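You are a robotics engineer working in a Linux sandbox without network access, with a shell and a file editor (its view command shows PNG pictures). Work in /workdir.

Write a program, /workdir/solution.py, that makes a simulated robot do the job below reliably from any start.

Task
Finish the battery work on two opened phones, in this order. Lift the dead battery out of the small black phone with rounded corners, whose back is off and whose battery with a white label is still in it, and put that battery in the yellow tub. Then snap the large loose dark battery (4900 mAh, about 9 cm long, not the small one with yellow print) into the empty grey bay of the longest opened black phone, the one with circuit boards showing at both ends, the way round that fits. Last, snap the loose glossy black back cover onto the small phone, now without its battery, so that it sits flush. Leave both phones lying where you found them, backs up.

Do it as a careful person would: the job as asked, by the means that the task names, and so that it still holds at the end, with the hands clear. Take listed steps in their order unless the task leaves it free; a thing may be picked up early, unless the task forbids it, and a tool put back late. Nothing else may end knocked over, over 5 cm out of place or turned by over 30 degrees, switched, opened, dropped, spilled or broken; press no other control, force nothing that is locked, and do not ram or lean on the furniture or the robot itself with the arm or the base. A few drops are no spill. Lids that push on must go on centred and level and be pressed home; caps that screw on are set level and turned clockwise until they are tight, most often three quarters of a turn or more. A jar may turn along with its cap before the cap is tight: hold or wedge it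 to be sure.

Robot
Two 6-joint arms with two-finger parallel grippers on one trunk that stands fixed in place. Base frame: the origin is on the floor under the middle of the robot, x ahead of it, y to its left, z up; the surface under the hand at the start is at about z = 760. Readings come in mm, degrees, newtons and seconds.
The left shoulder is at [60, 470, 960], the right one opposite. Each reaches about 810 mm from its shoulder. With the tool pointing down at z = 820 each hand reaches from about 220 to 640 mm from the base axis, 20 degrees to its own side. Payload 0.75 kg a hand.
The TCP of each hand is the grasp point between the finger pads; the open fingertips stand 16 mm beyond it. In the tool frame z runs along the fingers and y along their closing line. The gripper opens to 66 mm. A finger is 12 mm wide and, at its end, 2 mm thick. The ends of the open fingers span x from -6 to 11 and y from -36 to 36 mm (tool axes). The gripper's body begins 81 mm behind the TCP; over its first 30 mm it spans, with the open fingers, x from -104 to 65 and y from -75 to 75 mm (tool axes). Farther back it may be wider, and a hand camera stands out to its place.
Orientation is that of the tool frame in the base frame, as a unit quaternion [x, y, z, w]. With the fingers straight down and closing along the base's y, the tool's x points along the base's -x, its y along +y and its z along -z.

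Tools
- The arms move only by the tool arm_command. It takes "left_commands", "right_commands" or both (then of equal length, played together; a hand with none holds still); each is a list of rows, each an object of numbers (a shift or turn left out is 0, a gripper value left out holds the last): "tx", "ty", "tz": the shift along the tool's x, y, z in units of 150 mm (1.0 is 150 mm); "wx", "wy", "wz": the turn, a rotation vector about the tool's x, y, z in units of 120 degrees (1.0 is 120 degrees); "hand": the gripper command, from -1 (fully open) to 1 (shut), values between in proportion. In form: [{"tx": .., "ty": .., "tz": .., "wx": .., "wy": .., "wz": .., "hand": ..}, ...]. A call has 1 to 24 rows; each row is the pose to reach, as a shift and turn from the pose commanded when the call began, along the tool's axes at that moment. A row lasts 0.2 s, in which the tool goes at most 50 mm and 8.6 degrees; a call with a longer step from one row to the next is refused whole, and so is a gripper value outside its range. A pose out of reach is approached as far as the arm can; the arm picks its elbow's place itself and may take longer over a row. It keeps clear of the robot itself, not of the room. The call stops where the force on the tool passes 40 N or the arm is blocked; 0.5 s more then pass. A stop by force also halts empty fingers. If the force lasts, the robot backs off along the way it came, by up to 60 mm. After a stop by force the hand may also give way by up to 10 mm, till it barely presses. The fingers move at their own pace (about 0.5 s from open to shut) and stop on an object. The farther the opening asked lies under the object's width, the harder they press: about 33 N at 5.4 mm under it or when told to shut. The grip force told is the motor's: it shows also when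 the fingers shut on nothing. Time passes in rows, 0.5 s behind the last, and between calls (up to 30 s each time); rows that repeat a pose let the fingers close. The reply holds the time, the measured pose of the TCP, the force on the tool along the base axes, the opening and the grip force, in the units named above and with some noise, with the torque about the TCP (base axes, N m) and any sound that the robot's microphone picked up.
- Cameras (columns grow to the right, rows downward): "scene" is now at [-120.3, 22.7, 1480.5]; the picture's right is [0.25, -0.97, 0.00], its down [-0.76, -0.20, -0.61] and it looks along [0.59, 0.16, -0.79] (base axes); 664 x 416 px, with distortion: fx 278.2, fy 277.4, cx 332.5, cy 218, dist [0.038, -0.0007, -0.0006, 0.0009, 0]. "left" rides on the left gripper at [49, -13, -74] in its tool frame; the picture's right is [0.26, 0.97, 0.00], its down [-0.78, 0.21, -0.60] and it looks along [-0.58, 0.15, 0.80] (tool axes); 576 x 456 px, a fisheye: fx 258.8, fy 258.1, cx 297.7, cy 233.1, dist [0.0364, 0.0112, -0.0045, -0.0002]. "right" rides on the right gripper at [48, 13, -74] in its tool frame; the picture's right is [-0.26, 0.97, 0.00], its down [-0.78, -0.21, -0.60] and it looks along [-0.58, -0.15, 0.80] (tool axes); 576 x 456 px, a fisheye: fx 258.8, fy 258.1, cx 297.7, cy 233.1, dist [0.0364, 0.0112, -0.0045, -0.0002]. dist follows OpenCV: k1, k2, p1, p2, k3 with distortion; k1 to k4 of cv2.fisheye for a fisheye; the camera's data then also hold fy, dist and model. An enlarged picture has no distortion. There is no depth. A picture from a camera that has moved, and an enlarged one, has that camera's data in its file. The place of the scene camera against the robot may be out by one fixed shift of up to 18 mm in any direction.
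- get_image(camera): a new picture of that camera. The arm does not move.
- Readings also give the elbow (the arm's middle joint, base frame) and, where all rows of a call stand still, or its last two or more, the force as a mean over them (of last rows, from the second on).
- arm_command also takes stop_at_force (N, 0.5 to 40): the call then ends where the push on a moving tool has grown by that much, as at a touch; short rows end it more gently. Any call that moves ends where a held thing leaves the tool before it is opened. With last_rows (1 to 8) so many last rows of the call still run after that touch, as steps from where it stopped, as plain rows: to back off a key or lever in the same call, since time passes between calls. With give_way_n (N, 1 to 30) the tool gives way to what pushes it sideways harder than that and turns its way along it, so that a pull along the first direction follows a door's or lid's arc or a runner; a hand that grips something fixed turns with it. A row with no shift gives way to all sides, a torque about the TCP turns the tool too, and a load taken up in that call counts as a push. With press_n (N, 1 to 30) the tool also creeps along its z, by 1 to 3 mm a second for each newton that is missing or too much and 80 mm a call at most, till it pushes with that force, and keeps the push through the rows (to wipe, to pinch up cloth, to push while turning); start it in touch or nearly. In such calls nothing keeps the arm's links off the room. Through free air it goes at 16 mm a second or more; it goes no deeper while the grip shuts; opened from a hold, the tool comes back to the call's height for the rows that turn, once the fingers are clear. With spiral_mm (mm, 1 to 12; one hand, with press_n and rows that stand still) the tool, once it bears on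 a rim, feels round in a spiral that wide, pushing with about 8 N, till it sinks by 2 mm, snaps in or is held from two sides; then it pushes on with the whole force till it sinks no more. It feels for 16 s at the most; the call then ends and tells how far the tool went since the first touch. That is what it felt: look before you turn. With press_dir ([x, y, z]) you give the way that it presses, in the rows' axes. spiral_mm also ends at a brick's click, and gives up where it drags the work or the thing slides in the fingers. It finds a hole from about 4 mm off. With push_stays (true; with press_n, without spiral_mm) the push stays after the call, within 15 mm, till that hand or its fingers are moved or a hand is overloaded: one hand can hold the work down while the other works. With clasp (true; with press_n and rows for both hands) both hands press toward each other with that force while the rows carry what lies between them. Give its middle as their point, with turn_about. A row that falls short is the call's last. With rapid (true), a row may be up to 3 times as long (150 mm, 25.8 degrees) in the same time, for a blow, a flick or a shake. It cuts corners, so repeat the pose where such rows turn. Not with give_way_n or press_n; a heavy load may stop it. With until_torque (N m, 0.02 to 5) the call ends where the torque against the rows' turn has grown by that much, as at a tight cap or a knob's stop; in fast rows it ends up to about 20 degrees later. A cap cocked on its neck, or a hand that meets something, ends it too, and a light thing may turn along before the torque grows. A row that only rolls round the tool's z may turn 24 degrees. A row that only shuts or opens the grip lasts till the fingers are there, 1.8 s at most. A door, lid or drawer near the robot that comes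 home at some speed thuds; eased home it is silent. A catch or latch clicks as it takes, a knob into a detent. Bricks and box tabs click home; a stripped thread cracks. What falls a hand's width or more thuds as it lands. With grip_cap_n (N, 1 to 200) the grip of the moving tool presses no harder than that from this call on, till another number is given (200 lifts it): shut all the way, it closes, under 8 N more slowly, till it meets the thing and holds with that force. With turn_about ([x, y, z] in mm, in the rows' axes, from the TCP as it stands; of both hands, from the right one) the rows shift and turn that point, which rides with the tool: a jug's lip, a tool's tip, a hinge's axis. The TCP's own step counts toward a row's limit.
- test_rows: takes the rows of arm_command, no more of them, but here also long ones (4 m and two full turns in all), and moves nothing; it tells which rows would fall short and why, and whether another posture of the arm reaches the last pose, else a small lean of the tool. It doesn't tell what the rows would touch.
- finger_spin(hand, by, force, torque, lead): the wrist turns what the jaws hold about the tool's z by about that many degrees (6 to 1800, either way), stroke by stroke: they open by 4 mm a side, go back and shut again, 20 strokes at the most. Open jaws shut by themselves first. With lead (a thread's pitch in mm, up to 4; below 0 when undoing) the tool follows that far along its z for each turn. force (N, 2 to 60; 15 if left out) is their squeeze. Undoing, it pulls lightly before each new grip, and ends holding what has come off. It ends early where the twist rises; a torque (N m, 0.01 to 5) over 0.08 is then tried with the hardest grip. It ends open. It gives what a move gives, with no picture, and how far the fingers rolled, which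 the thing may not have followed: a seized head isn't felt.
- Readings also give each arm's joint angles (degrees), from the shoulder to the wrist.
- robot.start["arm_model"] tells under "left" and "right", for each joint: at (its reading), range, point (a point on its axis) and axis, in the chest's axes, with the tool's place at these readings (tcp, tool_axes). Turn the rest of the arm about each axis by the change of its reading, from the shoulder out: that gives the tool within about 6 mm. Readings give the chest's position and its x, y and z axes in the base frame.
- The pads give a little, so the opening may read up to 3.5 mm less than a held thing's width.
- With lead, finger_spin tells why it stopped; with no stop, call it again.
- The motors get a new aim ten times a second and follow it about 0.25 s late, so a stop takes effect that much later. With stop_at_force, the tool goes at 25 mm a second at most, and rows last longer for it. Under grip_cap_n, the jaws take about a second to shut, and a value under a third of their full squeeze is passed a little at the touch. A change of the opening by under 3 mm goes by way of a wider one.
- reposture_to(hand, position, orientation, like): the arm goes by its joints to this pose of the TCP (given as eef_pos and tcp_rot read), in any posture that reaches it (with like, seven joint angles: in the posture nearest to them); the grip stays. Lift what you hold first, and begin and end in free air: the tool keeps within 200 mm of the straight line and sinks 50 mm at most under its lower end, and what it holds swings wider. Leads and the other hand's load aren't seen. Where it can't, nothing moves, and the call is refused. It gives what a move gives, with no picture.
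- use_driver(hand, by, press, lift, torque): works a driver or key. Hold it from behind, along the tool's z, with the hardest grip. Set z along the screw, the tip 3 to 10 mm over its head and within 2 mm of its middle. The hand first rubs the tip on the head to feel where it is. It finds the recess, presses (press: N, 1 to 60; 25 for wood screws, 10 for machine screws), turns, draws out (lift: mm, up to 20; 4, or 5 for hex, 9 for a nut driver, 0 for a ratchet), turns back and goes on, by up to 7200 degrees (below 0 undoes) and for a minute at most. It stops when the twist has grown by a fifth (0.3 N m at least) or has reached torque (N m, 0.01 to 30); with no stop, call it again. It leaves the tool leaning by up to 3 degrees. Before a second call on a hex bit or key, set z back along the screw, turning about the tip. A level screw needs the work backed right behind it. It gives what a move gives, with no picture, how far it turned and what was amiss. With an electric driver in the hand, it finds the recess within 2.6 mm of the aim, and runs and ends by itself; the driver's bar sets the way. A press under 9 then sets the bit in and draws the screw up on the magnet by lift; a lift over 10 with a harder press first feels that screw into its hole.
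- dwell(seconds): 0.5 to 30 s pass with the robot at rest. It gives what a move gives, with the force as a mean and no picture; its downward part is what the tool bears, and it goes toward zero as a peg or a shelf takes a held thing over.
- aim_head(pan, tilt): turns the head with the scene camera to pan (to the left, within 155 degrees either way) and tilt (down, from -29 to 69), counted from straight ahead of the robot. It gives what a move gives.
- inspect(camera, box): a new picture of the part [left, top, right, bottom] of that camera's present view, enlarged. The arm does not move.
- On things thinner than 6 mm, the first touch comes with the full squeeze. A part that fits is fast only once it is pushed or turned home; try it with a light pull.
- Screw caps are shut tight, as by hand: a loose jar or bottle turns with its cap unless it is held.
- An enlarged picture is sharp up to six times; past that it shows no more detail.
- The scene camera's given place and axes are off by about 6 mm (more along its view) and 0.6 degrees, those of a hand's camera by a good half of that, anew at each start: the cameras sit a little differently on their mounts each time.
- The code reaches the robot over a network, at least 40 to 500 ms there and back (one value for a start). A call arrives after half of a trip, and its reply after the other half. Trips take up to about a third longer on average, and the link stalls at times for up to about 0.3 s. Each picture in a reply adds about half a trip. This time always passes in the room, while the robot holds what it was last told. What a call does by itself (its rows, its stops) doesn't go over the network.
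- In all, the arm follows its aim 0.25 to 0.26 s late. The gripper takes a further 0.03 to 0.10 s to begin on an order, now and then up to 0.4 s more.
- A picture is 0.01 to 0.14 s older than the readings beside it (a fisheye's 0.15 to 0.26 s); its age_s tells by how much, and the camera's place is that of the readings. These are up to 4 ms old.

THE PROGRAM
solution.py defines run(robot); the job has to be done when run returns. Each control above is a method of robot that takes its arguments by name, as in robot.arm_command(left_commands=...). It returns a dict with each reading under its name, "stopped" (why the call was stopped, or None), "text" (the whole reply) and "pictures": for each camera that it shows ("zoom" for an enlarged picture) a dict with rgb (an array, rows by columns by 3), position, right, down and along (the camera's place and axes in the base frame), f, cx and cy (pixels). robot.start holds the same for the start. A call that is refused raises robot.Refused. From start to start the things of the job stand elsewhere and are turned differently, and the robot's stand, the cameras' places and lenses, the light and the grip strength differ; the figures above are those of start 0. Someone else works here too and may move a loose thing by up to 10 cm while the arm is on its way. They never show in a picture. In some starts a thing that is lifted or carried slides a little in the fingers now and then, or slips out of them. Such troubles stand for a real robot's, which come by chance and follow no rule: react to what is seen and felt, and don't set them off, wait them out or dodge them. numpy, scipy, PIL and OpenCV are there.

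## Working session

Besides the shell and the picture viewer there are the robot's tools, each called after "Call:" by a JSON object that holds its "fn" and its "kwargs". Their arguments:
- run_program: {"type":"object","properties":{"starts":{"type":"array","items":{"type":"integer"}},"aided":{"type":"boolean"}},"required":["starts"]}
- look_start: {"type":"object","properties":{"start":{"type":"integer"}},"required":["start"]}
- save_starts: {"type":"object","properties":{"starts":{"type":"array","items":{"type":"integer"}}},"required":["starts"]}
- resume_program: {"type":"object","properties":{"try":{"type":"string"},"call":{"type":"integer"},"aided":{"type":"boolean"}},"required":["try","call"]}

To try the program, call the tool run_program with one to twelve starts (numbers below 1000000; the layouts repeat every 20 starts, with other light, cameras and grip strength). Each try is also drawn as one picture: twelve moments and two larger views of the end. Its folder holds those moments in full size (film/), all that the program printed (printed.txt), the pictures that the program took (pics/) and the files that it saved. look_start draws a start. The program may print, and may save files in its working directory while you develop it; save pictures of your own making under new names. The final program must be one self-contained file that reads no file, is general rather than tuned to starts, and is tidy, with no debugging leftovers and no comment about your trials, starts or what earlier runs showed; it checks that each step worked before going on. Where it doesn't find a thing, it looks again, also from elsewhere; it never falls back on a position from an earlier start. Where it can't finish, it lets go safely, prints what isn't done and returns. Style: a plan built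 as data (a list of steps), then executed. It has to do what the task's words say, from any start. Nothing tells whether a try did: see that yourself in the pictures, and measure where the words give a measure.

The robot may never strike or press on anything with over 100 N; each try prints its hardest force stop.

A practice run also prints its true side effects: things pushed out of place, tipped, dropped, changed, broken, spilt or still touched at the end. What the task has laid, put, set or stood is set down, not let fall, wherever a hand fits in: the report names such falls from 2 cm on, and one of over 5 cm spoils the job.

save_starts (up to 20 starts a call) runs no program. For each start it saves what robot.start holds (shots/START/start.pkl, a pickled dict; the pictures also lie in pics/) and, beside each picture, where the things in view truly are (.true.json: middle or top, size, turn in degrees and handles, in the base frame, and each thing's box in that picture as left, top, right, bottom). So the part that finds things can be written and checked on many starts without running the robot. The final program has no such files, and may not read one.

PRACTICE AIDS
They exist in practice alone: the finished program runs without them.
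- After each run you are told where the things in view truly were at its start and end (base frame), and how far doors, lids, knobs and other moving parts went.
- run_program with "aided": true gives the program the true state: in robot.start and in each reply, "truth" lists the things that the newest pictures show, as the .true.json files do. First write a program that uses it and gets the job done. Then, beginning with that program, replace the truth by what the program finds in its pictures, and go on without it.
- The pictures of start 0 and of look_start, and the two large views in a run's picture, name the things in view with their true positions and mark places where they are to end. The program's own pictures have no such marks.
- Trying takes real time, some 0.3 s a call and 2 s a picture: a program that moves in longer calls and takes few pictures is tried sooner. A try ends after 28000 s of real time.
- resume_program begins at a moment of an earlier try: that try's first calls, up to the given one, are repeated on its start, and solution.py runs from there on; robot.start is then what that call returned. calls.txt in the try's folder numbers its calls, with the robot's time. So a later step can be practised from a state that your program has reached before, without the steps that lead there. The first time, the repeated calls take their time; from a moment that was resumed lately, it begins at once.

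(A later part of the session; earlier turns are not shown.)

View /workdir/runs/063_start2005/film.png

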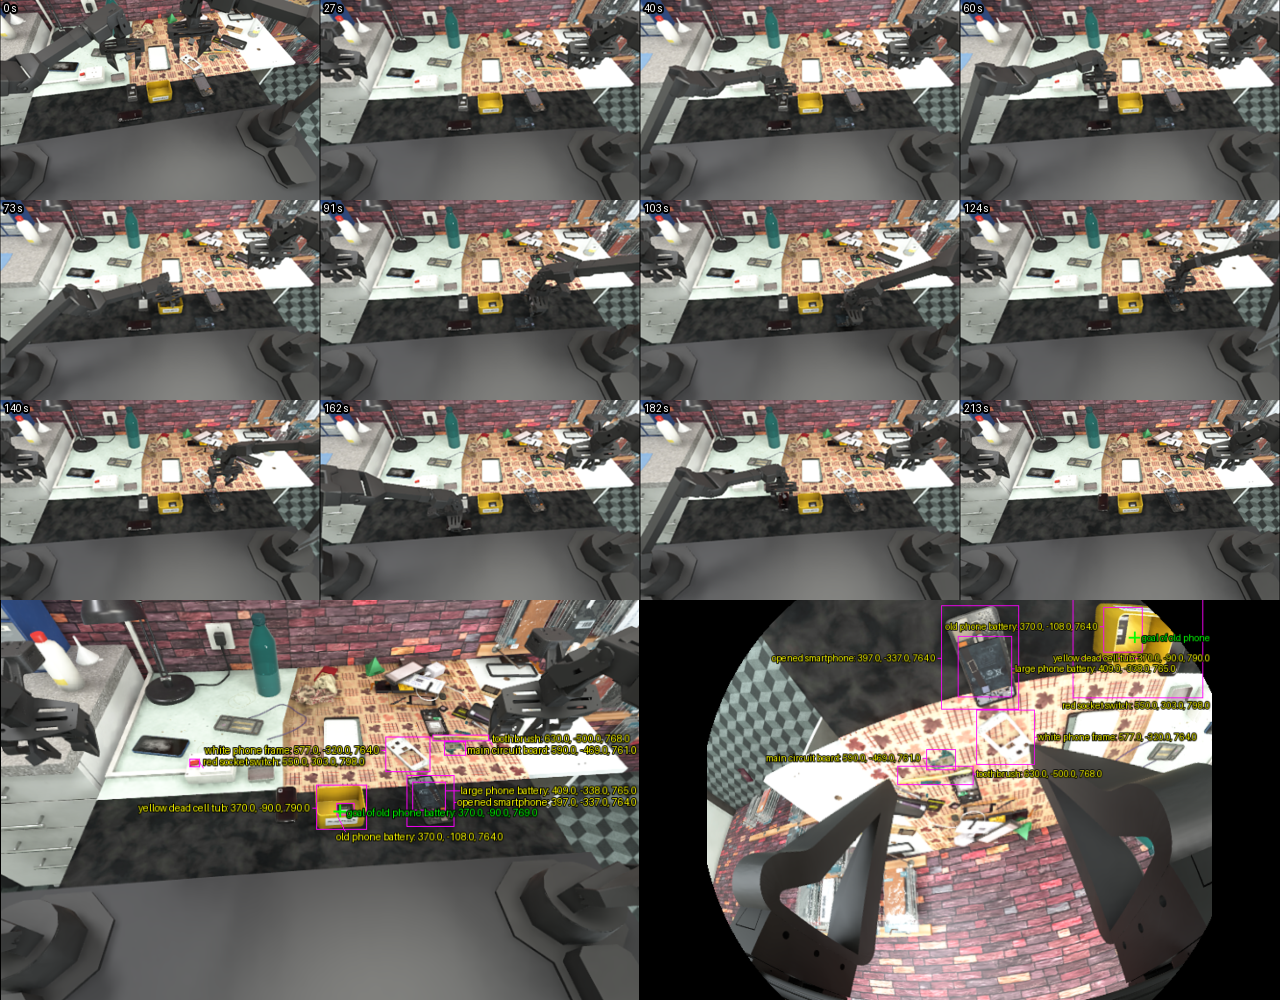

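View /workdir/runs/063_start2007/film.png

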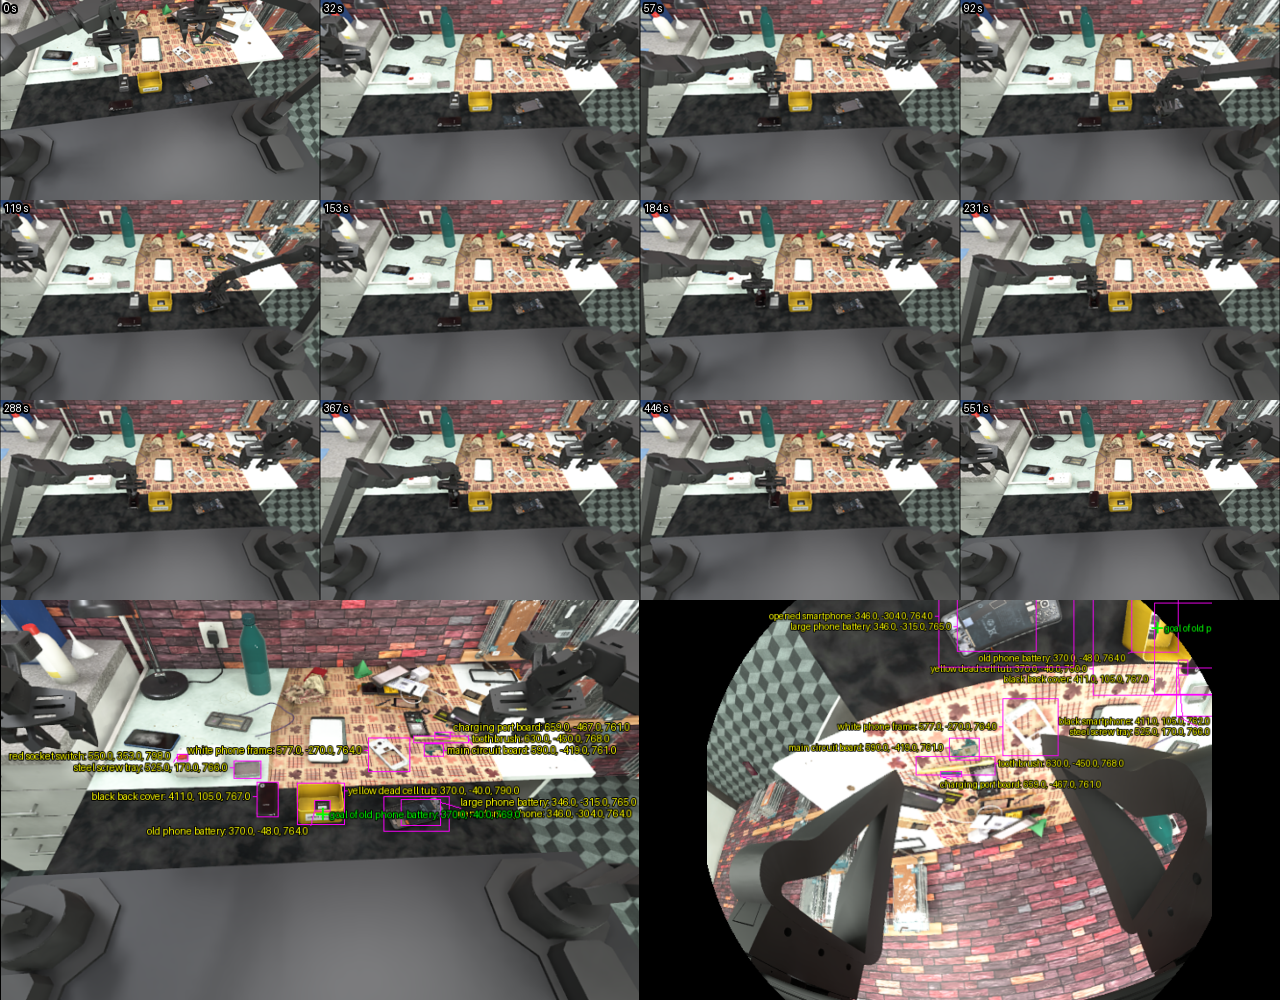

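```bash
cd /workdir; ls runs/063_start2005 runs/063_start2005/film; ls runs/063_start2005/pics | grep png | tail -12; tail -25 runs/063_start2005/calls.txt | cut -c1-220
```

```text
runs/063_start2005:
calls.txt
film
film.png
pics
printed.txt
solution.py

runs/063_start2005/film:
00_0s.png
01_27s.png
02_40s.png
03_60s.png
04_73s.png
05_91s.png
06_103s.png
07_124s.png
08_140s.png
09_162s.png
10_182s.png
11_213s.png
129_zoom.png
132_zoom.png
133_zoom.png
135_zoom.png
136_zoom.png
139_zoom.png
140_zoom.png
147_zoom.png
148_zoom.png
154_zoom.png
155_zoom.png
162_zoom.png
116 176.4 s arm_command
117 179.7 s arm_command
118 179.7 s inspect
119 179.9 s inspect
120 181.8 s arm_command
121 183.2 s arm_command
122 184.8 s arm_command
123 186.2 s arm_command
124 189.0 s arm_command
125 189.1 s inspect
126 189.2 s inspect
127 191.2 s arm_command
128 192.6 s arm_command
129 193.9 s arm_command
130 197.1 s arm_command
131 197.2 s inspect
132 197.3 s inspect
133 199.3 s arm_command
134 201.1 s arm_command
135 201.9 s arm_command
136 203.1 s arm_command
137 205.1 s arm_command
138 205.3 s inspect
139 208.1 s arm_command
140 212.7 s arm_command
```

View /workdir/runs/063_start2005/pics/162_zoom.png

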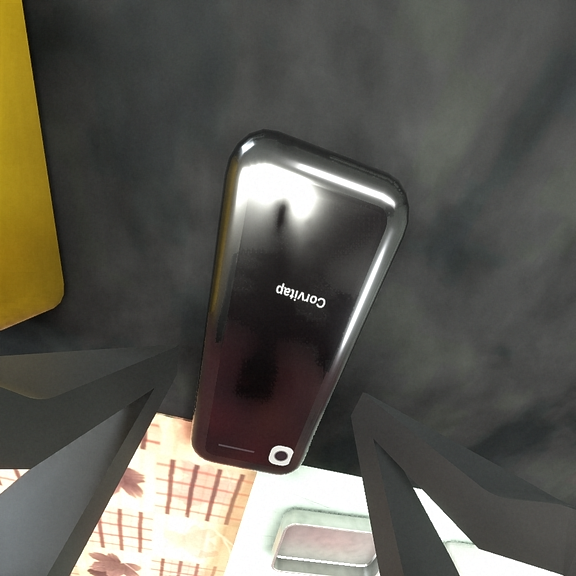

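```bash
cd /workdir; sed -n 700,1321p solution.py
```

```text
    def grip(self, opening):
        self.call([{"hand": float(np.clip(1 - opening / 33, -1, 1))}] * 2)


# ---------------------------------------------------------------- looking and moving

AREA = (130, 660, -560, 400)                        # where things are sought: x from, x to, y from, y to
GAZES = [(-4, 54), (6, 54), (-14, 54), (-4, 47)]    # the head's pan and tilt
HAND_BOX = {"left": [140, 10, 470, 310], "right": [125, 10, 455, 310]}
WIDE_BOX = [0, 0, 576, 456]
SURE, FAIR = 0.75, 0.58                             # shares of a thing's edges that a picture bears out


def around(at, radius=170):
    return at[0, 3] - radius, at[0, 3] + radius, at[1, 3] - radius, at[1, 3] + radius


class Cell:
    """The robot at its bench, and what it knows of the things there."""

    def __init__(self, robot):
        self.link = Link(robot)
        self.arms = [Arm(self.link, "left"), Arm(self.link, "right")]
        self.things = [TUB, DEAD_BATTERY, UPTURNED_BATTERY, LONG_PHONE, SMALL_PHONE, NEW_BATTERY, COVER]
        self.places = {}                    # where each was last seen or left
        self.lost = set(self.things)
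        self.gazes = cycle(GAZES)
        self.head_error = self.first_view = self.bench = self.middle = None

    def others(self, *these):
        """The things on the bench but these, with their places."""
        these += tuple(arm.load for arm in self.arms)
        return [(thing, at) for thing, at in self.places.items() if thing not in these]

    def solids(self, *these):
        return [thing.corners(at, 3) for thing, at in self.others(*these)]

    def in_tub(self, at):
        return TUB in self.places and TUB.beside(self.places[TUB], at[:3, 3]) < 0

    def lose(self, *things):
        self.places = {thing: at for thing, at in self.places.items() if thing not in things}
        self.lost.update(things)

    def finish_with(self, *things):
        self.lose(*things)
        self.things = [thing for thing in self.things if thing not in things]

    def uncovered(self, view, thing):
        """The view, blind where what stands higher may hide a thing."""
        own = self.places[thing]

        def hides(other, at):
            return not self.in_tub(own) if other is TUB else at[2, 3] > own[2, 3] + 2.5 and thing is not TUB

        return view.without([other.corners(at, 1) for other, at in self.others(thing, *self.lost) if hides(other, at)])

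    def candidates(self, view, thing, area):
        """Where a thing may lie. One without print must show a bare face, in an outline that was not there at first."""
        if thing is not UPTURNED_BATTERY:
            return search(view, thing.edges, area)
        view = view.without([other.corners(at, 1) for other, at in self.others() if other in (TUB, COVER)])

        def bare_and_new(at):
            pixels = view.project(carry(at, np.mgrid[-16:17, -22:23, 4:5].T[0]))
            face, shown = np.log(sample(view.rgb, pixels).mean(2) + 30), view.shows(pixels)
            detail = face - blur(face * shown, 3) / (blur(1.0 * shown, 3) + 1e-6)
            return shown.mean() > 0.6 and detail[shown].std() < 0.04 and fit(self.first_view, thing.edges, at)[1] < 0.5

        return [at for at in search(view, thing.edges, area, count=100) if bare_and_new(at)][:16]

    def locate(self, view, thing, area=None):
        """Notes where the view shows a thing: near its last place, or else anywhere in `area`. Tells if it does."""
        place, score = self.track(self.uncovered(view, thing), thing) if thing in self.places else (None, 0)
        for part in (view.without(self.solids(thing, *self.lost)), view) if area else ():
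            if score < SURE and (guesses := self.candidates(part, thing, area)):
                elsewhere, merit = self.resting(part, thing, guesses)
                if merit * (0.7 + 0.3 * part.share(thing.edges, elsewhere)) > max(thing.proof, score + 0.05):
                    place, score = elsewhere, merit
        if score >= FAIR:
            self.places[thing] = place
            self.lost.discard(thing)
        return score >= FAIR

    def track(self, view, thing):
        """The best pose near a thing's last one. Over a bare patch of bench, the camera's pose may be a little out."""
        near = [self.places[thing] @ pose((x, y, 0)) for x, y in product((0, -2.5, 2.5), repeat=2)]
        place, score = self.resting(view, thing, near)
        if score < SURE:
            at, merit = fit(view, thing.edges, place, PROPPED, (16, 12, 8, 8, 6, 4, 3, 2))
            if merit > max(score + 0.12, SURE) and norm(gap(at, place)) < 7:
                return at, merit
        return place, score

    def under(self, thing, at):
        """What a loose part lies on or in, wholly or partly, each with how far outside it the part's middle is."""
        return {other: other.beside(place, at[:3, 3]) for other, place in self.others(thing)
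                if not thing.floors and other.floors and other.beside(place, thing.footprint(at)).min() < 0}

    def resting(self, view, thing, guesses):
        """The best pose near the guesses: level, or tilted where it lies partly on another thing."""
        def floors(at):
            return next((other.floors for other, beside in self.under(thing, at).items() if beside < 0), (0,))

        level = ranked(fit(view, thing.edges, view.laid(guess, z)) for guess in guesses for z in floors(guess))
        if self.under(thing, level[0][0]):
            starts = [guesses[0]] + [at for at, _ in level[:12:2]]
            at, score = best_of(fit(view, thing.edges, at, PROPPED, (8, 6, 4, 3, 2, 2)) for at in starts)
            if score > level[0][1] + 0.12 and -3 < thing.corners(at)[:, 2].min() - TABLE_Z < 7.5:
                return at, score
        return level[0]

    def turn_head(self):
        pan, tilt = next(self.gazes)
        self.link.call("aim_head", pan=pan, tilt=tilt)

    def panorama(self):
        """A sharp picture of the whole bench from the scene camera."""
        whole = self.link.call("get_image", camera="scene")["pictures"]["scene"]
        size = np.array(whole["rgb"].shape[1::-1]) * whole["f"] / 1500
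        tiles = []
        for place in product((-0.85, 0, 0.85), (-0.42, 0.42)):
            middle = (whole["cx"], whole["cy"]) + size * place
            box = np.r_[middle - size / 2, middle + size / 2].round().astype(int).tolist()
            tiles.append(self.link.picture("scene", box))
        return View(stitch(tiles))

    def survey(self):
        """Finds the things from the head, and maps the bench between them."""
        view = self.panorama()
        if self.head_error is None:
            self.calibrate_head(view)
        view.pose = moved(view.told, self.head_error)
        for thing in self.things:
            self.locate(view, thing, AREA)
        self.bench = Bench(view.without(self.solids()))

    def calibrate_head(self, view):
        """Finds the scene camera's true height and tilt from the things that it plainly shows."""
        rough = {thing: best_of(fit(view, thing.edges, view.laid(guess, z))
                                for guess in search(view, thing.edges, AREA) for z in range(-24, 25, 12))
                 for thing in (TUB, LONG_PHONE, SMALL_PHONE, NEW_BATTERY)}
        plain = {thing: at for thing, (at, score) in rough.items() if score > FAIR}
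        if len(plain) < 3:
            self.turn_head()
            raise Trouble("the scene camera shows too few of the things")
        rise = np.mean([at[2, 3] for at in plain.values()]) - TABLE_Z
        view.pose = raised(view.pose, -rise)
        self.places = level_camera(view, {thing: view.laid(raised(at, -rise), 0) for thing, at in plain.items()})
        self.head_error, self.first_view = gap(view.pose, view.told), view
        self.middle = flat(min(at[0, 3] for at in self.places.values()), 0, TABLE_Z, 0)

    def calibrate_hand(self, arm):
        """Finds how a hand's camera truly sits, from the fingertips in its picture."""
        arm.grip(40)
        for lean in (21, 28, 15, 36):
            self.park(arm, lean)
            view = View(self.link.picture(arm.side, [190, 110, 406, 300]))
            at, score = find_fingers(view.posed(arm.mount), arm.opening)
            if score > SURE:
                arm.mount = inv(at) @ arm.mount
                return
        raise Trouble(f"the {arm.side} camera does not show its fingertips")

    def look(self, arm):
        """A picture from a hand. It tells where the hand truly is, and how its load lies in the fingers."""
        def take(box):
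            return View(self.link.picture(arm.side, box)).posed(arm.mount).without(finger_solids(arm.opening))

        view = wide = take(HAND_BOX[arm.side])
        if arm.load:
            arm.hold = self.measure_hold(view, arm)
            view, wide = (each.without([arm.load.corners(arm.hold, 1.5)]) for each in (view, take(WIDE_BOX)))
        solids = self.solids()
        for ground, reach in ((wide, 25), (view, 60)):
            camera = arm.tip @ arm.mount
            for distance in (reach, 8):
                camera = self.bench.match_patches(ground.posed(camera).without(solids), distance)
            camera, area = self.bench.align(ground.posed(camera).without(solids))
            if area > 1500:
                arm.error = gap(camera @ inv(arm.mount), arm.reading)
                break
        return view.posed(arm.tip @ arm.mount)

    @staticmethod
    def measure_hold(view, arm):
        found = fit(view, arm.load.edges, arm.hold, PINCHED)
        if found[1] < SURE:
            slips = product((0, -4, 4, -8, 8, -14, 14), [0], (0, -2), [0], (0, -6, 6, -12, 12, -20, 20), [0])
            found = best_of(fit(view, arm.load.edges, moved(arm.hold, np.array(slip)), PINCHED, (8, 6, 4, 3, 2))
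                            for slip in slips)
        if found[1] < 0.5 or arm.opening < 35:
            raise Trouble(f"the {arm.load.name} has slipped in the fingers")
        return found[0]

    def see(self, arm, thing):
        """Measures a thing and what it lies on with a hand's camera. Tells if it is about where it was thought."""
        expected, view = self.places[thing], self.look(arm)
        for other in self.under(thing, expected):
            self.locate(view, other, around(expected) if other.size[0] > thing.size[0] else None)
        if not self.locate(view, thing, around(expected)):
            self.lost.add(thing)
            raise Trouble(f"the {thing.name} does not show where it was")
        return norm(gap(self.places[thing], expected)) < 6

    def tub_is_filled(self, arm):
        """Tells if the camera of a hand above the tub sees something grey amid the yellow."""
        self.see(arm, TUB)
        view = self.look(arm)
        pixels = view.project(carry(self.places[TUB], np.mgrid[-54:55, -39:40, 60:61].T[0]))
        red, _, blue = sample(blur(view.rgb, 1.5), pixels)[view.shows(pixels)].T + 10
        return np.sum((blue > 0.7 * red) & (red < np.percentile(red, 75))) > 200

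    def find(self, *faces):
        """Gives the face that a thing shows. If the head saw none, the hand cameras go over the bench."""
        for arm in self.arms:
            for y, x in product((20, 170, 320), (130, 0)):
                goal = arm.leaning(flat(self.middle[0, 3] + x, np.copysign(y, arm.shoulder[1]), TABLE_Z + 150, 0))
                if self.lost.issuperset(faces) and arm.reaches(goal):
                    arm.move(goal)
                    view = self.look(arm)
                    for face in faces:
                        self.locate(view, face, around(goal, 220))
            self.park(arm)
        if self.lost.issuperset(faces):
            self.turn_head()
            raise Trouble(f"the {faces[0].name} is not to be seen")
        return next(face for face in faces if face not in self.lost)

    def clearance(self, points, *ignored):
        """How near the points come to the things. One that is lost may be anywhere near its last place."""
        return min(thing.distance(at, points, 100 * (thing in self.lost)) for thing, at in self.others(*ignored))

    @staticmethod
    def bulk(arm):
        """Points on the outside of a hand and its load, in the tip frame."""
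        points = hand_points(arm.opening)
        return np.vstack([points, arm.load.footprint(arm.hold)]) if arm.load else points

    def travel(self, arm, goal):
        """Goes to `goal` clear of the things: straight, else round them, else over them."""
        if self.in_tub(arm.tip):
            self.rise(arm)
        start, bulk = arm.tip, self.bulk(arm)
        wanted = min(10, *(self.clearance(carry(end, bulk)) - 1 for end in (start, goal)))
        rows = arm.path(goal, arm.angles)
        midway = moved(arm.forward(rows[len(rows) // 2])[0], arm.error)
        aside = unit(np.cross(gap(goal, start)[:3], (0, 0, 1)))

        def over(z):
            return [raised(end, z - end[2, 3]) for end in (start, goal) if end[2, 3] < z - 3] + [goal]

        def room(route):
            path = [arm.angles]
            try:
                for stop in route:
                    path += arm.path(stop, path[-1], pace=12)
            except Trouble:
                return -np.inf
            return self.clearance(np.vstack([carry(moved(arm.forward(row)[0], arm.error), bulk) for row in path]))

        routes = [[goal], over(max(start[2, 3], goal[2, 3])),
                  *([pose(aside * side) @ midway, goal] for side in (40, -40, 80, -80)), over(TABLE_Z + 85)]
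        for stop in next((route for route in routes if room(route) >= wanted), routes[-1]):
            arm.move(stop)

    @staticmethod
    def rise(arm):
        """Takes a hand straight up, above all the things."""
        if arm.tip[2, 3] < TABLE_Z + 75:
            arm.move(arm.leaning(raised(arm.tip, TABLE_Z + 95 - arm.tip[2, 3])))

    def park(self, arm, lean=21):
        """Takes a hand up and aside, out of the head's view of the bench."""
        goal = pose((330, np.copysign(390, arm.shoulder[1]), TABLE_Z + 280), (0, -lean, 0))
        self.rise(arm)
        step = gap(goal, arm.tip)
        if norm(step[:3]) > 40 or norm(step[3:]) > 4:
            arm.move(goal)


# ---------------------------------------------------------------- handling

CARRY = 24          # how high things are carried over what they lay on or go onto
TUB_LEAN = 25       # how far a hand may have to lean to reach into the tub


def grasps(thing, height):
    """The ways to grip a thing across its sides, as tip poses in its frame, each with its width and awkwardness."""
    for yaw, pitch, share in product((90, -90, 0, 180), range(-30, 31, 10), (0, -0.15, 0.15, -0.3, 0.3)):
        width, length = thing.size[:2] if yaw % 180 else thing.size[1::-1]
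        if width < 63:
            at = flat(0, 0, 0, yaw) @ pose((share * length, 0, height + abs(pitch) / 12), (0, pitch, 0))
            yield at, width, abs(pitch) + 30 * abs(share) + width - thing.size[0]


def choose_grasp(cell, arms, job):
    """The hand, grasp and width that leave most room where the part lies and where it goes."""
    place, options = cell.places[job.part], []
    under = [thing for thing, at in cell.others(job.part) if at[2, 3] + thing.size[2] < place[2, 3] + 3.5]
    bases = cell.under(job.part, place)
    overhangs = any(base.size[0] < job.part.size[0] for base in bases)
    handover = 8 if bases else 500      # to free a part, a level grasp is worth a change of hands
    for grasp, width, cost in grasps(job.part, 2.5 if overhangs else 0):
        points, start = hand_points(min(width + 11, 66)), place @ grasp
        cost += 5 * max(7 - cell.clearance(carry(start, points), job.part, *under), 0) + abs(yaw_of(start)) / 90
        for arm in arms:
            end = job.seat(cell) @ grasp
            if job.base is TUB:
                end, crowding = arm.leaning(flat(*end[:3, 3], yaw_of(start)), TUB_LEAN), 0
            else:
                crowding = 5 * max(7 - cell.clearance(carry(end, points), job.part, job.base), 0)
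            beyond = arm.stretch(end) > arm.REACH
            options.append((cost + crowding + handover * beyond + arm.stretch(start) / 100, arm, grasp, width, end))
    for _, arm, grasp, width, end in sorted(options, key=lambda option: option[0]):
        if arm.reaches(place @ grasp) and (arm.stretch(end) > arm.REACH or arm.reaches(end)):
            return arm, grasp, width, arm.stretch(end) <= arm.REACH
    raise Trouble(f"the {job.part.name} is out of reach")


def pick(cell, job):
    """Grips the part and lifts it off. Gives the arm that holds it."""
    part, arms = job.part, cell.arms
    for height in (105, 26, 26, 26):
        arm, grasp, width, all_the_way = choose_grasp(cell, arms, job)
        arms = [arm]
        if abs(arm.opening - min(width + 11, 66)) > 1:
            arm.grip(width + 11)
        cell.travel(arm, arm.leaning(raised(cell.places[part] @ grasp, height)))
        if cell.see(arm, part) and height < 100:
            break
    for allowed in (1.6, 1.6, 2, 2.5):
        arm.hover(raised(cell.places[part] @ grasp, part.size[2] + 5))
        arm.lower(cell.places[part] @ grasp)
        if not cell.see(arm, part):
            raise Trouble(f"the {part.name} has moved")
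        if gap(arm.tip, cell.places[part] @ grasp)[2] < allowed:
            break
    else:
        raise Trouble(f"the fingers do not get down beside the {part.name}")
    arm.grip(0)
    if not -4 < arm.opening - width < 2:
        arm.grip(width + 11)
        raise Trouble(f"the fingers did not close on the {part.name}")
    hold = inv(arm.tip) @ cell.places[part]
    arm.load, arm.hold = part, pose((hold[0, 3], 0, hold[2, 3]), turn_of(inv(grasp)))
    if part is DEAD_BATTERY and cell.under(part, cell.places[part]).get(SMALL_PHONE, 0) < 0:
        lever_out(cell, arm)
    else:
        arm.move(raised(arm.tip, CARRY))
    if not all_the_way:
        set_down(cell, arm, cell.middle)
        raise Trouble(f"the {part.name} is laid down for the other hand")
    return arm


def lever_out(cell, arm):
    """Tips the gripped battery till the phone's head, or else its side, bears on the bench and the catch lets go."""
    start, points = arm.tip, hand_points(arm.opening)
    on_head, *on_sides = (start @ arm.hold @ pose((0, 0, 7), turn) @ inv(arm.hold)
                          for turn in ((-10, 0, 0), (0, 18, 0), (0, -18, 0)))

    def cost(tipped):
        return arm.stretch(tipped) + 20 * max(7 - cell.clearance(carry(tipped, points), SMALL_PHONE), 0)

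    for tipped in (on_head, min(on_sides, key=cost)):
        arm.move(tipped, free=False)
        arm.bear(13, until="pop")
        if cell.link.catch == "pop":
            break
    arm.move(raised(start, CARRY))
    if cell.link.catch != "pop" and not cell.locate(cell.look(arm), SMALL_PHONE):
        raise Trouble("the small phone came up with its battery")


def release(cell, arm, place):
    """Opens the fingers just enough; the load is expected to come to rest at `place`."""
    cell.places[arm.load], arm.load = place, None
    arm.grip(arm.opening + 7)


def lowered(arm, goal, z):
    """The pose under `goal` at which the hand or its load first touches a floor at this height."""
    points = np.vstack([hand_points(arm.opening), arm.load.corners(arm.hold)])
    return raised(goal, z - carry(goal, points)[:, 2].min())


def lay_at(cell, arm, spot):
    """Lowers a hand's load onto a spot below it and lets go."""
    goal = spot @ inv(arm.hold)
    arm.move(lowered(arm, goal, spot[2, 3] + 10))
    arm.lower(lowered(arm, goal, spot[2, 3]))
    release(cell, arm, spot)


def set_down(cell, arm, near):
    """Lays a hand's load on the free part of the bench that is nearest to `near`."""
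    yaw, bulk = yaw_of(arm.tip @ arm.hold), cell.bulk(arm)
    spots = [flat(near[0, 3] + x, near[1, 3] + y, TABLE_Z, yaw) for x, y in product(range(-160, 161, 20), repeat=2)
             if near[0, 3] + x > min(cell.middle[0, 3], near[0, 3]) - 25]

    def cost(spot):
        room = cell.clearance(carry(spot @ inv(arm.hold), bulk))
        return norm(gap(spot, near)[:2]) + 20 * max(12 - room, 0)

    for spot in sorted(spots, key=cost):
        goal = spot @ inv(arm.hold)
        if arm.reaches(goal, spare=3):
            cell.travel(arm, raised(goal, CARRY + 5))
            return lay_at(cell, arm, spot)
    raise Trouble(f"there is no room to lay the {arm.load.name} down")


def clear_hands(cell):
    """Lays down what a hand still holds, notes where a load was lost, and parks both hands."""
    for arm in cell.arms:
        if arm.load:
            arm.grip(0)
            if arm.opening < 3:
                last = arm.tip @ arm.hold
                cell.places[arm.load], arm.load = flat(*last[:2, 3], TABLE_Z, yaw_of(last)), None
            elif arm.load is DEAD_BATTERY and cell.link.catch != "pop":     # its phone still hangs on it
                lay_at(cell, arm, cell.places[arm.load])
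            else:
                set_down(cell, arm, cell.places[arm.load])
        cell.park(arm)


def pose_in_tub(cell, arm):
    """The tip pose that rests the load on the tub's floor with the hand farthest from its walls."""
    tub, options = cell.places[TUB], []
    bulk = np.vstack([hand_points(arm.opening + 7), arm.load.corners(arm.hold)])
    for yaw in range(0, 360, 15):
        centred = lowered(arm, arm.leaning(tub @ flat(0, 0, 80, yaw) @ pose(-arm.hold[:3, 3])), TABLE_Z + 2)
        if arm.reaches(centred):
            sweep = abs(arm.solve(centred, arm.angles)[5] - arm.angles[5])
            for x, y in product(range(-18, 19, 3), repeat=2):
                goal = pose((x, y, 0)) @ centred
                room = TUB.distance(tub, carry(goal, bulk), inside=True)
                options.append((goal, room - sweep / 50 - max(arm.stretch(goal) - arm.REACH, 0) / 4))
    if not options:
        raise Trouble("the tub is out of reach")
    return best_of(options)[0]


def lay_in_tub(cell, arm):
    for _ in range(3):
        cell.travel(arm, arm.leaning(raised(pose_in_tub(cell, arm), 77)))
        if cell.see(arm, TUB):
            break
    goal = pose_in_tub(cell, arm)
    arm.move(arm.leaning(raised(goal, 70)))
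    arm.move(raised(goal, 14))
    arm.lower(goal)
    release(cell, arm, arm.tip @ arm.hold)
    cell.rise(arm)


def vantage(cell, arm, view, base, goal):
    """A pose near `goal` from which the hand's camera sees most of `base` past the load."""
    bulk, options = cell.bulk(arm), []
    for distance, angle in product((30, 50, 70), range(0, 360, 30)):
        spot = pose(carry(flat(0, 0, CARRY, angle), np.array([distance, 0, 0]))) @ goal
        share = view.posed(spot @ arm.mount).share(base.edges, cell.places[base])
        crowding = max(15 - cell.clearance(carry(spot, bulk), base), 0) + max(arm.stretch(spot) - arm.REACH, 0)
        options.append((spot, min(share, 0.6) - (distance + spot[0, 3]) / 1000 - crowding / 20))
    return next((spot for spot, _ in ranked(options) if arm.reaches(spot, spare=3)), raised(goal, CARRY))


def lay_on_seat(cell, arm, job):
    """Brings the held part down on its seat, again if it lands off the middle, presses it on and lets go."""
    def goal():
        seat = job.seat(cell)
        return raised(seat, TABLE_Z + max(job.base.floors) - seat[2, 3]) @ inv(arm.hold)

    view = cell.look(arm)
    for _ in range(3):
        cell.travel(arm, vantage(cell, arm, view, job.base, goal()))
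        if cell.see(arm, job.base):
            break
    cell.travel(arm, raised(goal(), 16))
    cell.locate(cell.look(arm), job.base)
    drift = np.zeros(3)
    for allowed in (1, 1.2, 1.5, 2, 3):
        arm.hover(pose((0, 0, 6) - drift) @ goal())
        arm.lower(pose(-drift) @ goal())
        cell.locate(cell.look(arm), job.base)
        miss = gap(arm.tip @ arm.hold, job.seat(cell))
        if cell.link.catch == "snap" or max(norm(miss[:2]), abs(miss[5])) < allowed:
            if not job.sunk:
                arm.bear(20, until="snap")
            release(cell, arm, job.seat(cell))
            return arm.move(raised(arm.tip, 22))
        drift[:2] += 0.3 * miss[:2].clip(-2, 2)
    raise Trouble(f"the {job.part.name} does not come down on its seat")


def press_home(cell, arm, job):
    """Presses a part with the shut fingertips till it snaps, sliding it onto its seat first if it lies a little off."""
    overshoot = 3 if job.sunk else 0.5      # the walls of a bay stop the part
    for _ in range(5):
        cell.see(arm, job.part)
        miss = job.miss(cell)
        if cell.link.catch == "snap" or norm(miss[:2]) > 12 or abs(miss[5]) > 2.5:
            return
        top = pose(carry(cell.places[job.part], np.array([0, 0, job.part.size[2]])), turn_of(arm.tip))
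        arm.grip(0)
        arm.move(raised(top, 8))
        if norm(miss[:2]) < 1.5 and miss[2] > -1.6:
            arm.lower(raised(top, 4.5))
            arm.bear(30, until="snap")
        else:
            arm.lower(top)
            arm.move(pose((*(miss[:2] + unit(miss[:2]) * overshoot), -4)) @ arm.tip, free=False)
        arm.move(raised(top, 26))
        arm.grip(66)


# ---------------------------------------------------------------- the steps

@dataclass
class Job:
    """A part and its seat in or on a base."""
    part: Thing
    base: Thing
    offset: tuple

    @property
    def sunk(self):
        """Whether the seat lies in a bay, whose rim keeps the gripping fingers out."""
        return self.offset[2] < self.base.size[2]

    def seat(self, cell):
        return cell.places[self.base] @ pose(self.offset)

    def miss(self, cell):
        return gap(self.seat(cell), cell.places[self.part])


def get_ready(cell, _):
    cell.turn_head()
    for arm in cell.arms:
        cell.calibrate_hand(arm)


def has_slipped_into_tub(cell):
    above = flat(*cell.places[TUB][:2, 3], TABLE_Z + 100, 0)
    arm = min(cell.arms, key=lambda arm: arm.stretch(above))
    arm.grip(66)
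    arm.move(arm.leaning(above))
    filled = cell.tub_is_filled(arm)
    cell.park(arm)
    return filled


def put_in_tub(cell, job):
    faces, loose = (DEAD_BATTERY, UPTURNED_BATTERY), cell.link.catch == "pop"
    if loose:       # it may have fallen anywhere, either way up
        cell.lose(*faces)
    cell.survey()
    cell.find(TUB)
    if not loose or not has_slipped_into_tub(cell):
        cell.find(SMALL_PHONE)
        arm = pick(cell, replace(job, part=cell.find(*faces)))
        lay_in_tub(cell, arm)
        if not cell.tub_is_filled(arm):
            raise Trouble(f"the {job.part.name} is not in the tub")
    cell.finish_with(*faces)


def snap_in(cell, job):
    cell.survey()
    cell.find(job.part)
    cell.find(job.base)
    if cell.link.catch != "snap" and norm(job.miss(cell)) < 16:
        arm, grasp = choose_grasp(cell, cell.arms, job)[:2]
        arm.grip(66)
        cell.travel(arm, raised(cell.places[job.part] @ grasp, 105))
        cell.see(arm, job.part)
        cell.travel(arm, raised(cell.places[job.part] @ grasp, 28))
        press_home(cell, arm, job)
    if cell.link.catch != "snap":
        arm = pick(cell, job)
        lay_on_seat(cell, arm, job)
        press_home(cell, arm, job)
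    heard, cell.link.catch = cell.link.catch, None
    if heard != "snap" or norm(job.miss(cell)) > 16:
        raise Trouble(f"the {job.part.name} did not snap in")
    cell.finish_with(job.part)


def make_plan():
    return [
        ("get both hands and their cameras ready", get_ready, None),
        ("lift the dead battery out and put it in the tub", put_in_tub, Job(DEAD_BATTERY, TUB, (0, 0, 2))),
        ("snap the large battery into the long phone", snap_in, Job(NEW_BATTERY, LONG_PHONE, (-2, -11, 3))),
        ("snap the back cover onto the small phone", snap_in, Job(COVER, SMALL_PHONE, (0, 0, 4.2))),
    ]


def succeeds(cell, action, *arguments):
    try:
        action(cell, *arguments)
        return True
    except (Trouble, np.linalg.LinAlgError, cv2.error) as trouble:
        print(f"Trouble: {trouble}")
        return False


def run(robot):
    cell, plan = Cell(robot), make_plan()
    for number, (text, action, job) in enumerate(plan):
        for _ in range(ATTEMPTS):
            done = succeeds(cell, action, job)
            clear = any(succeeds(cell, clear_hands) for _ in range(4))
            if done or not clear:
                break
        if not done:
            print("Not done: " + "; ".join(step[0] for step in plan[number:]))
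            return
        print(f"Done: {text}")
```

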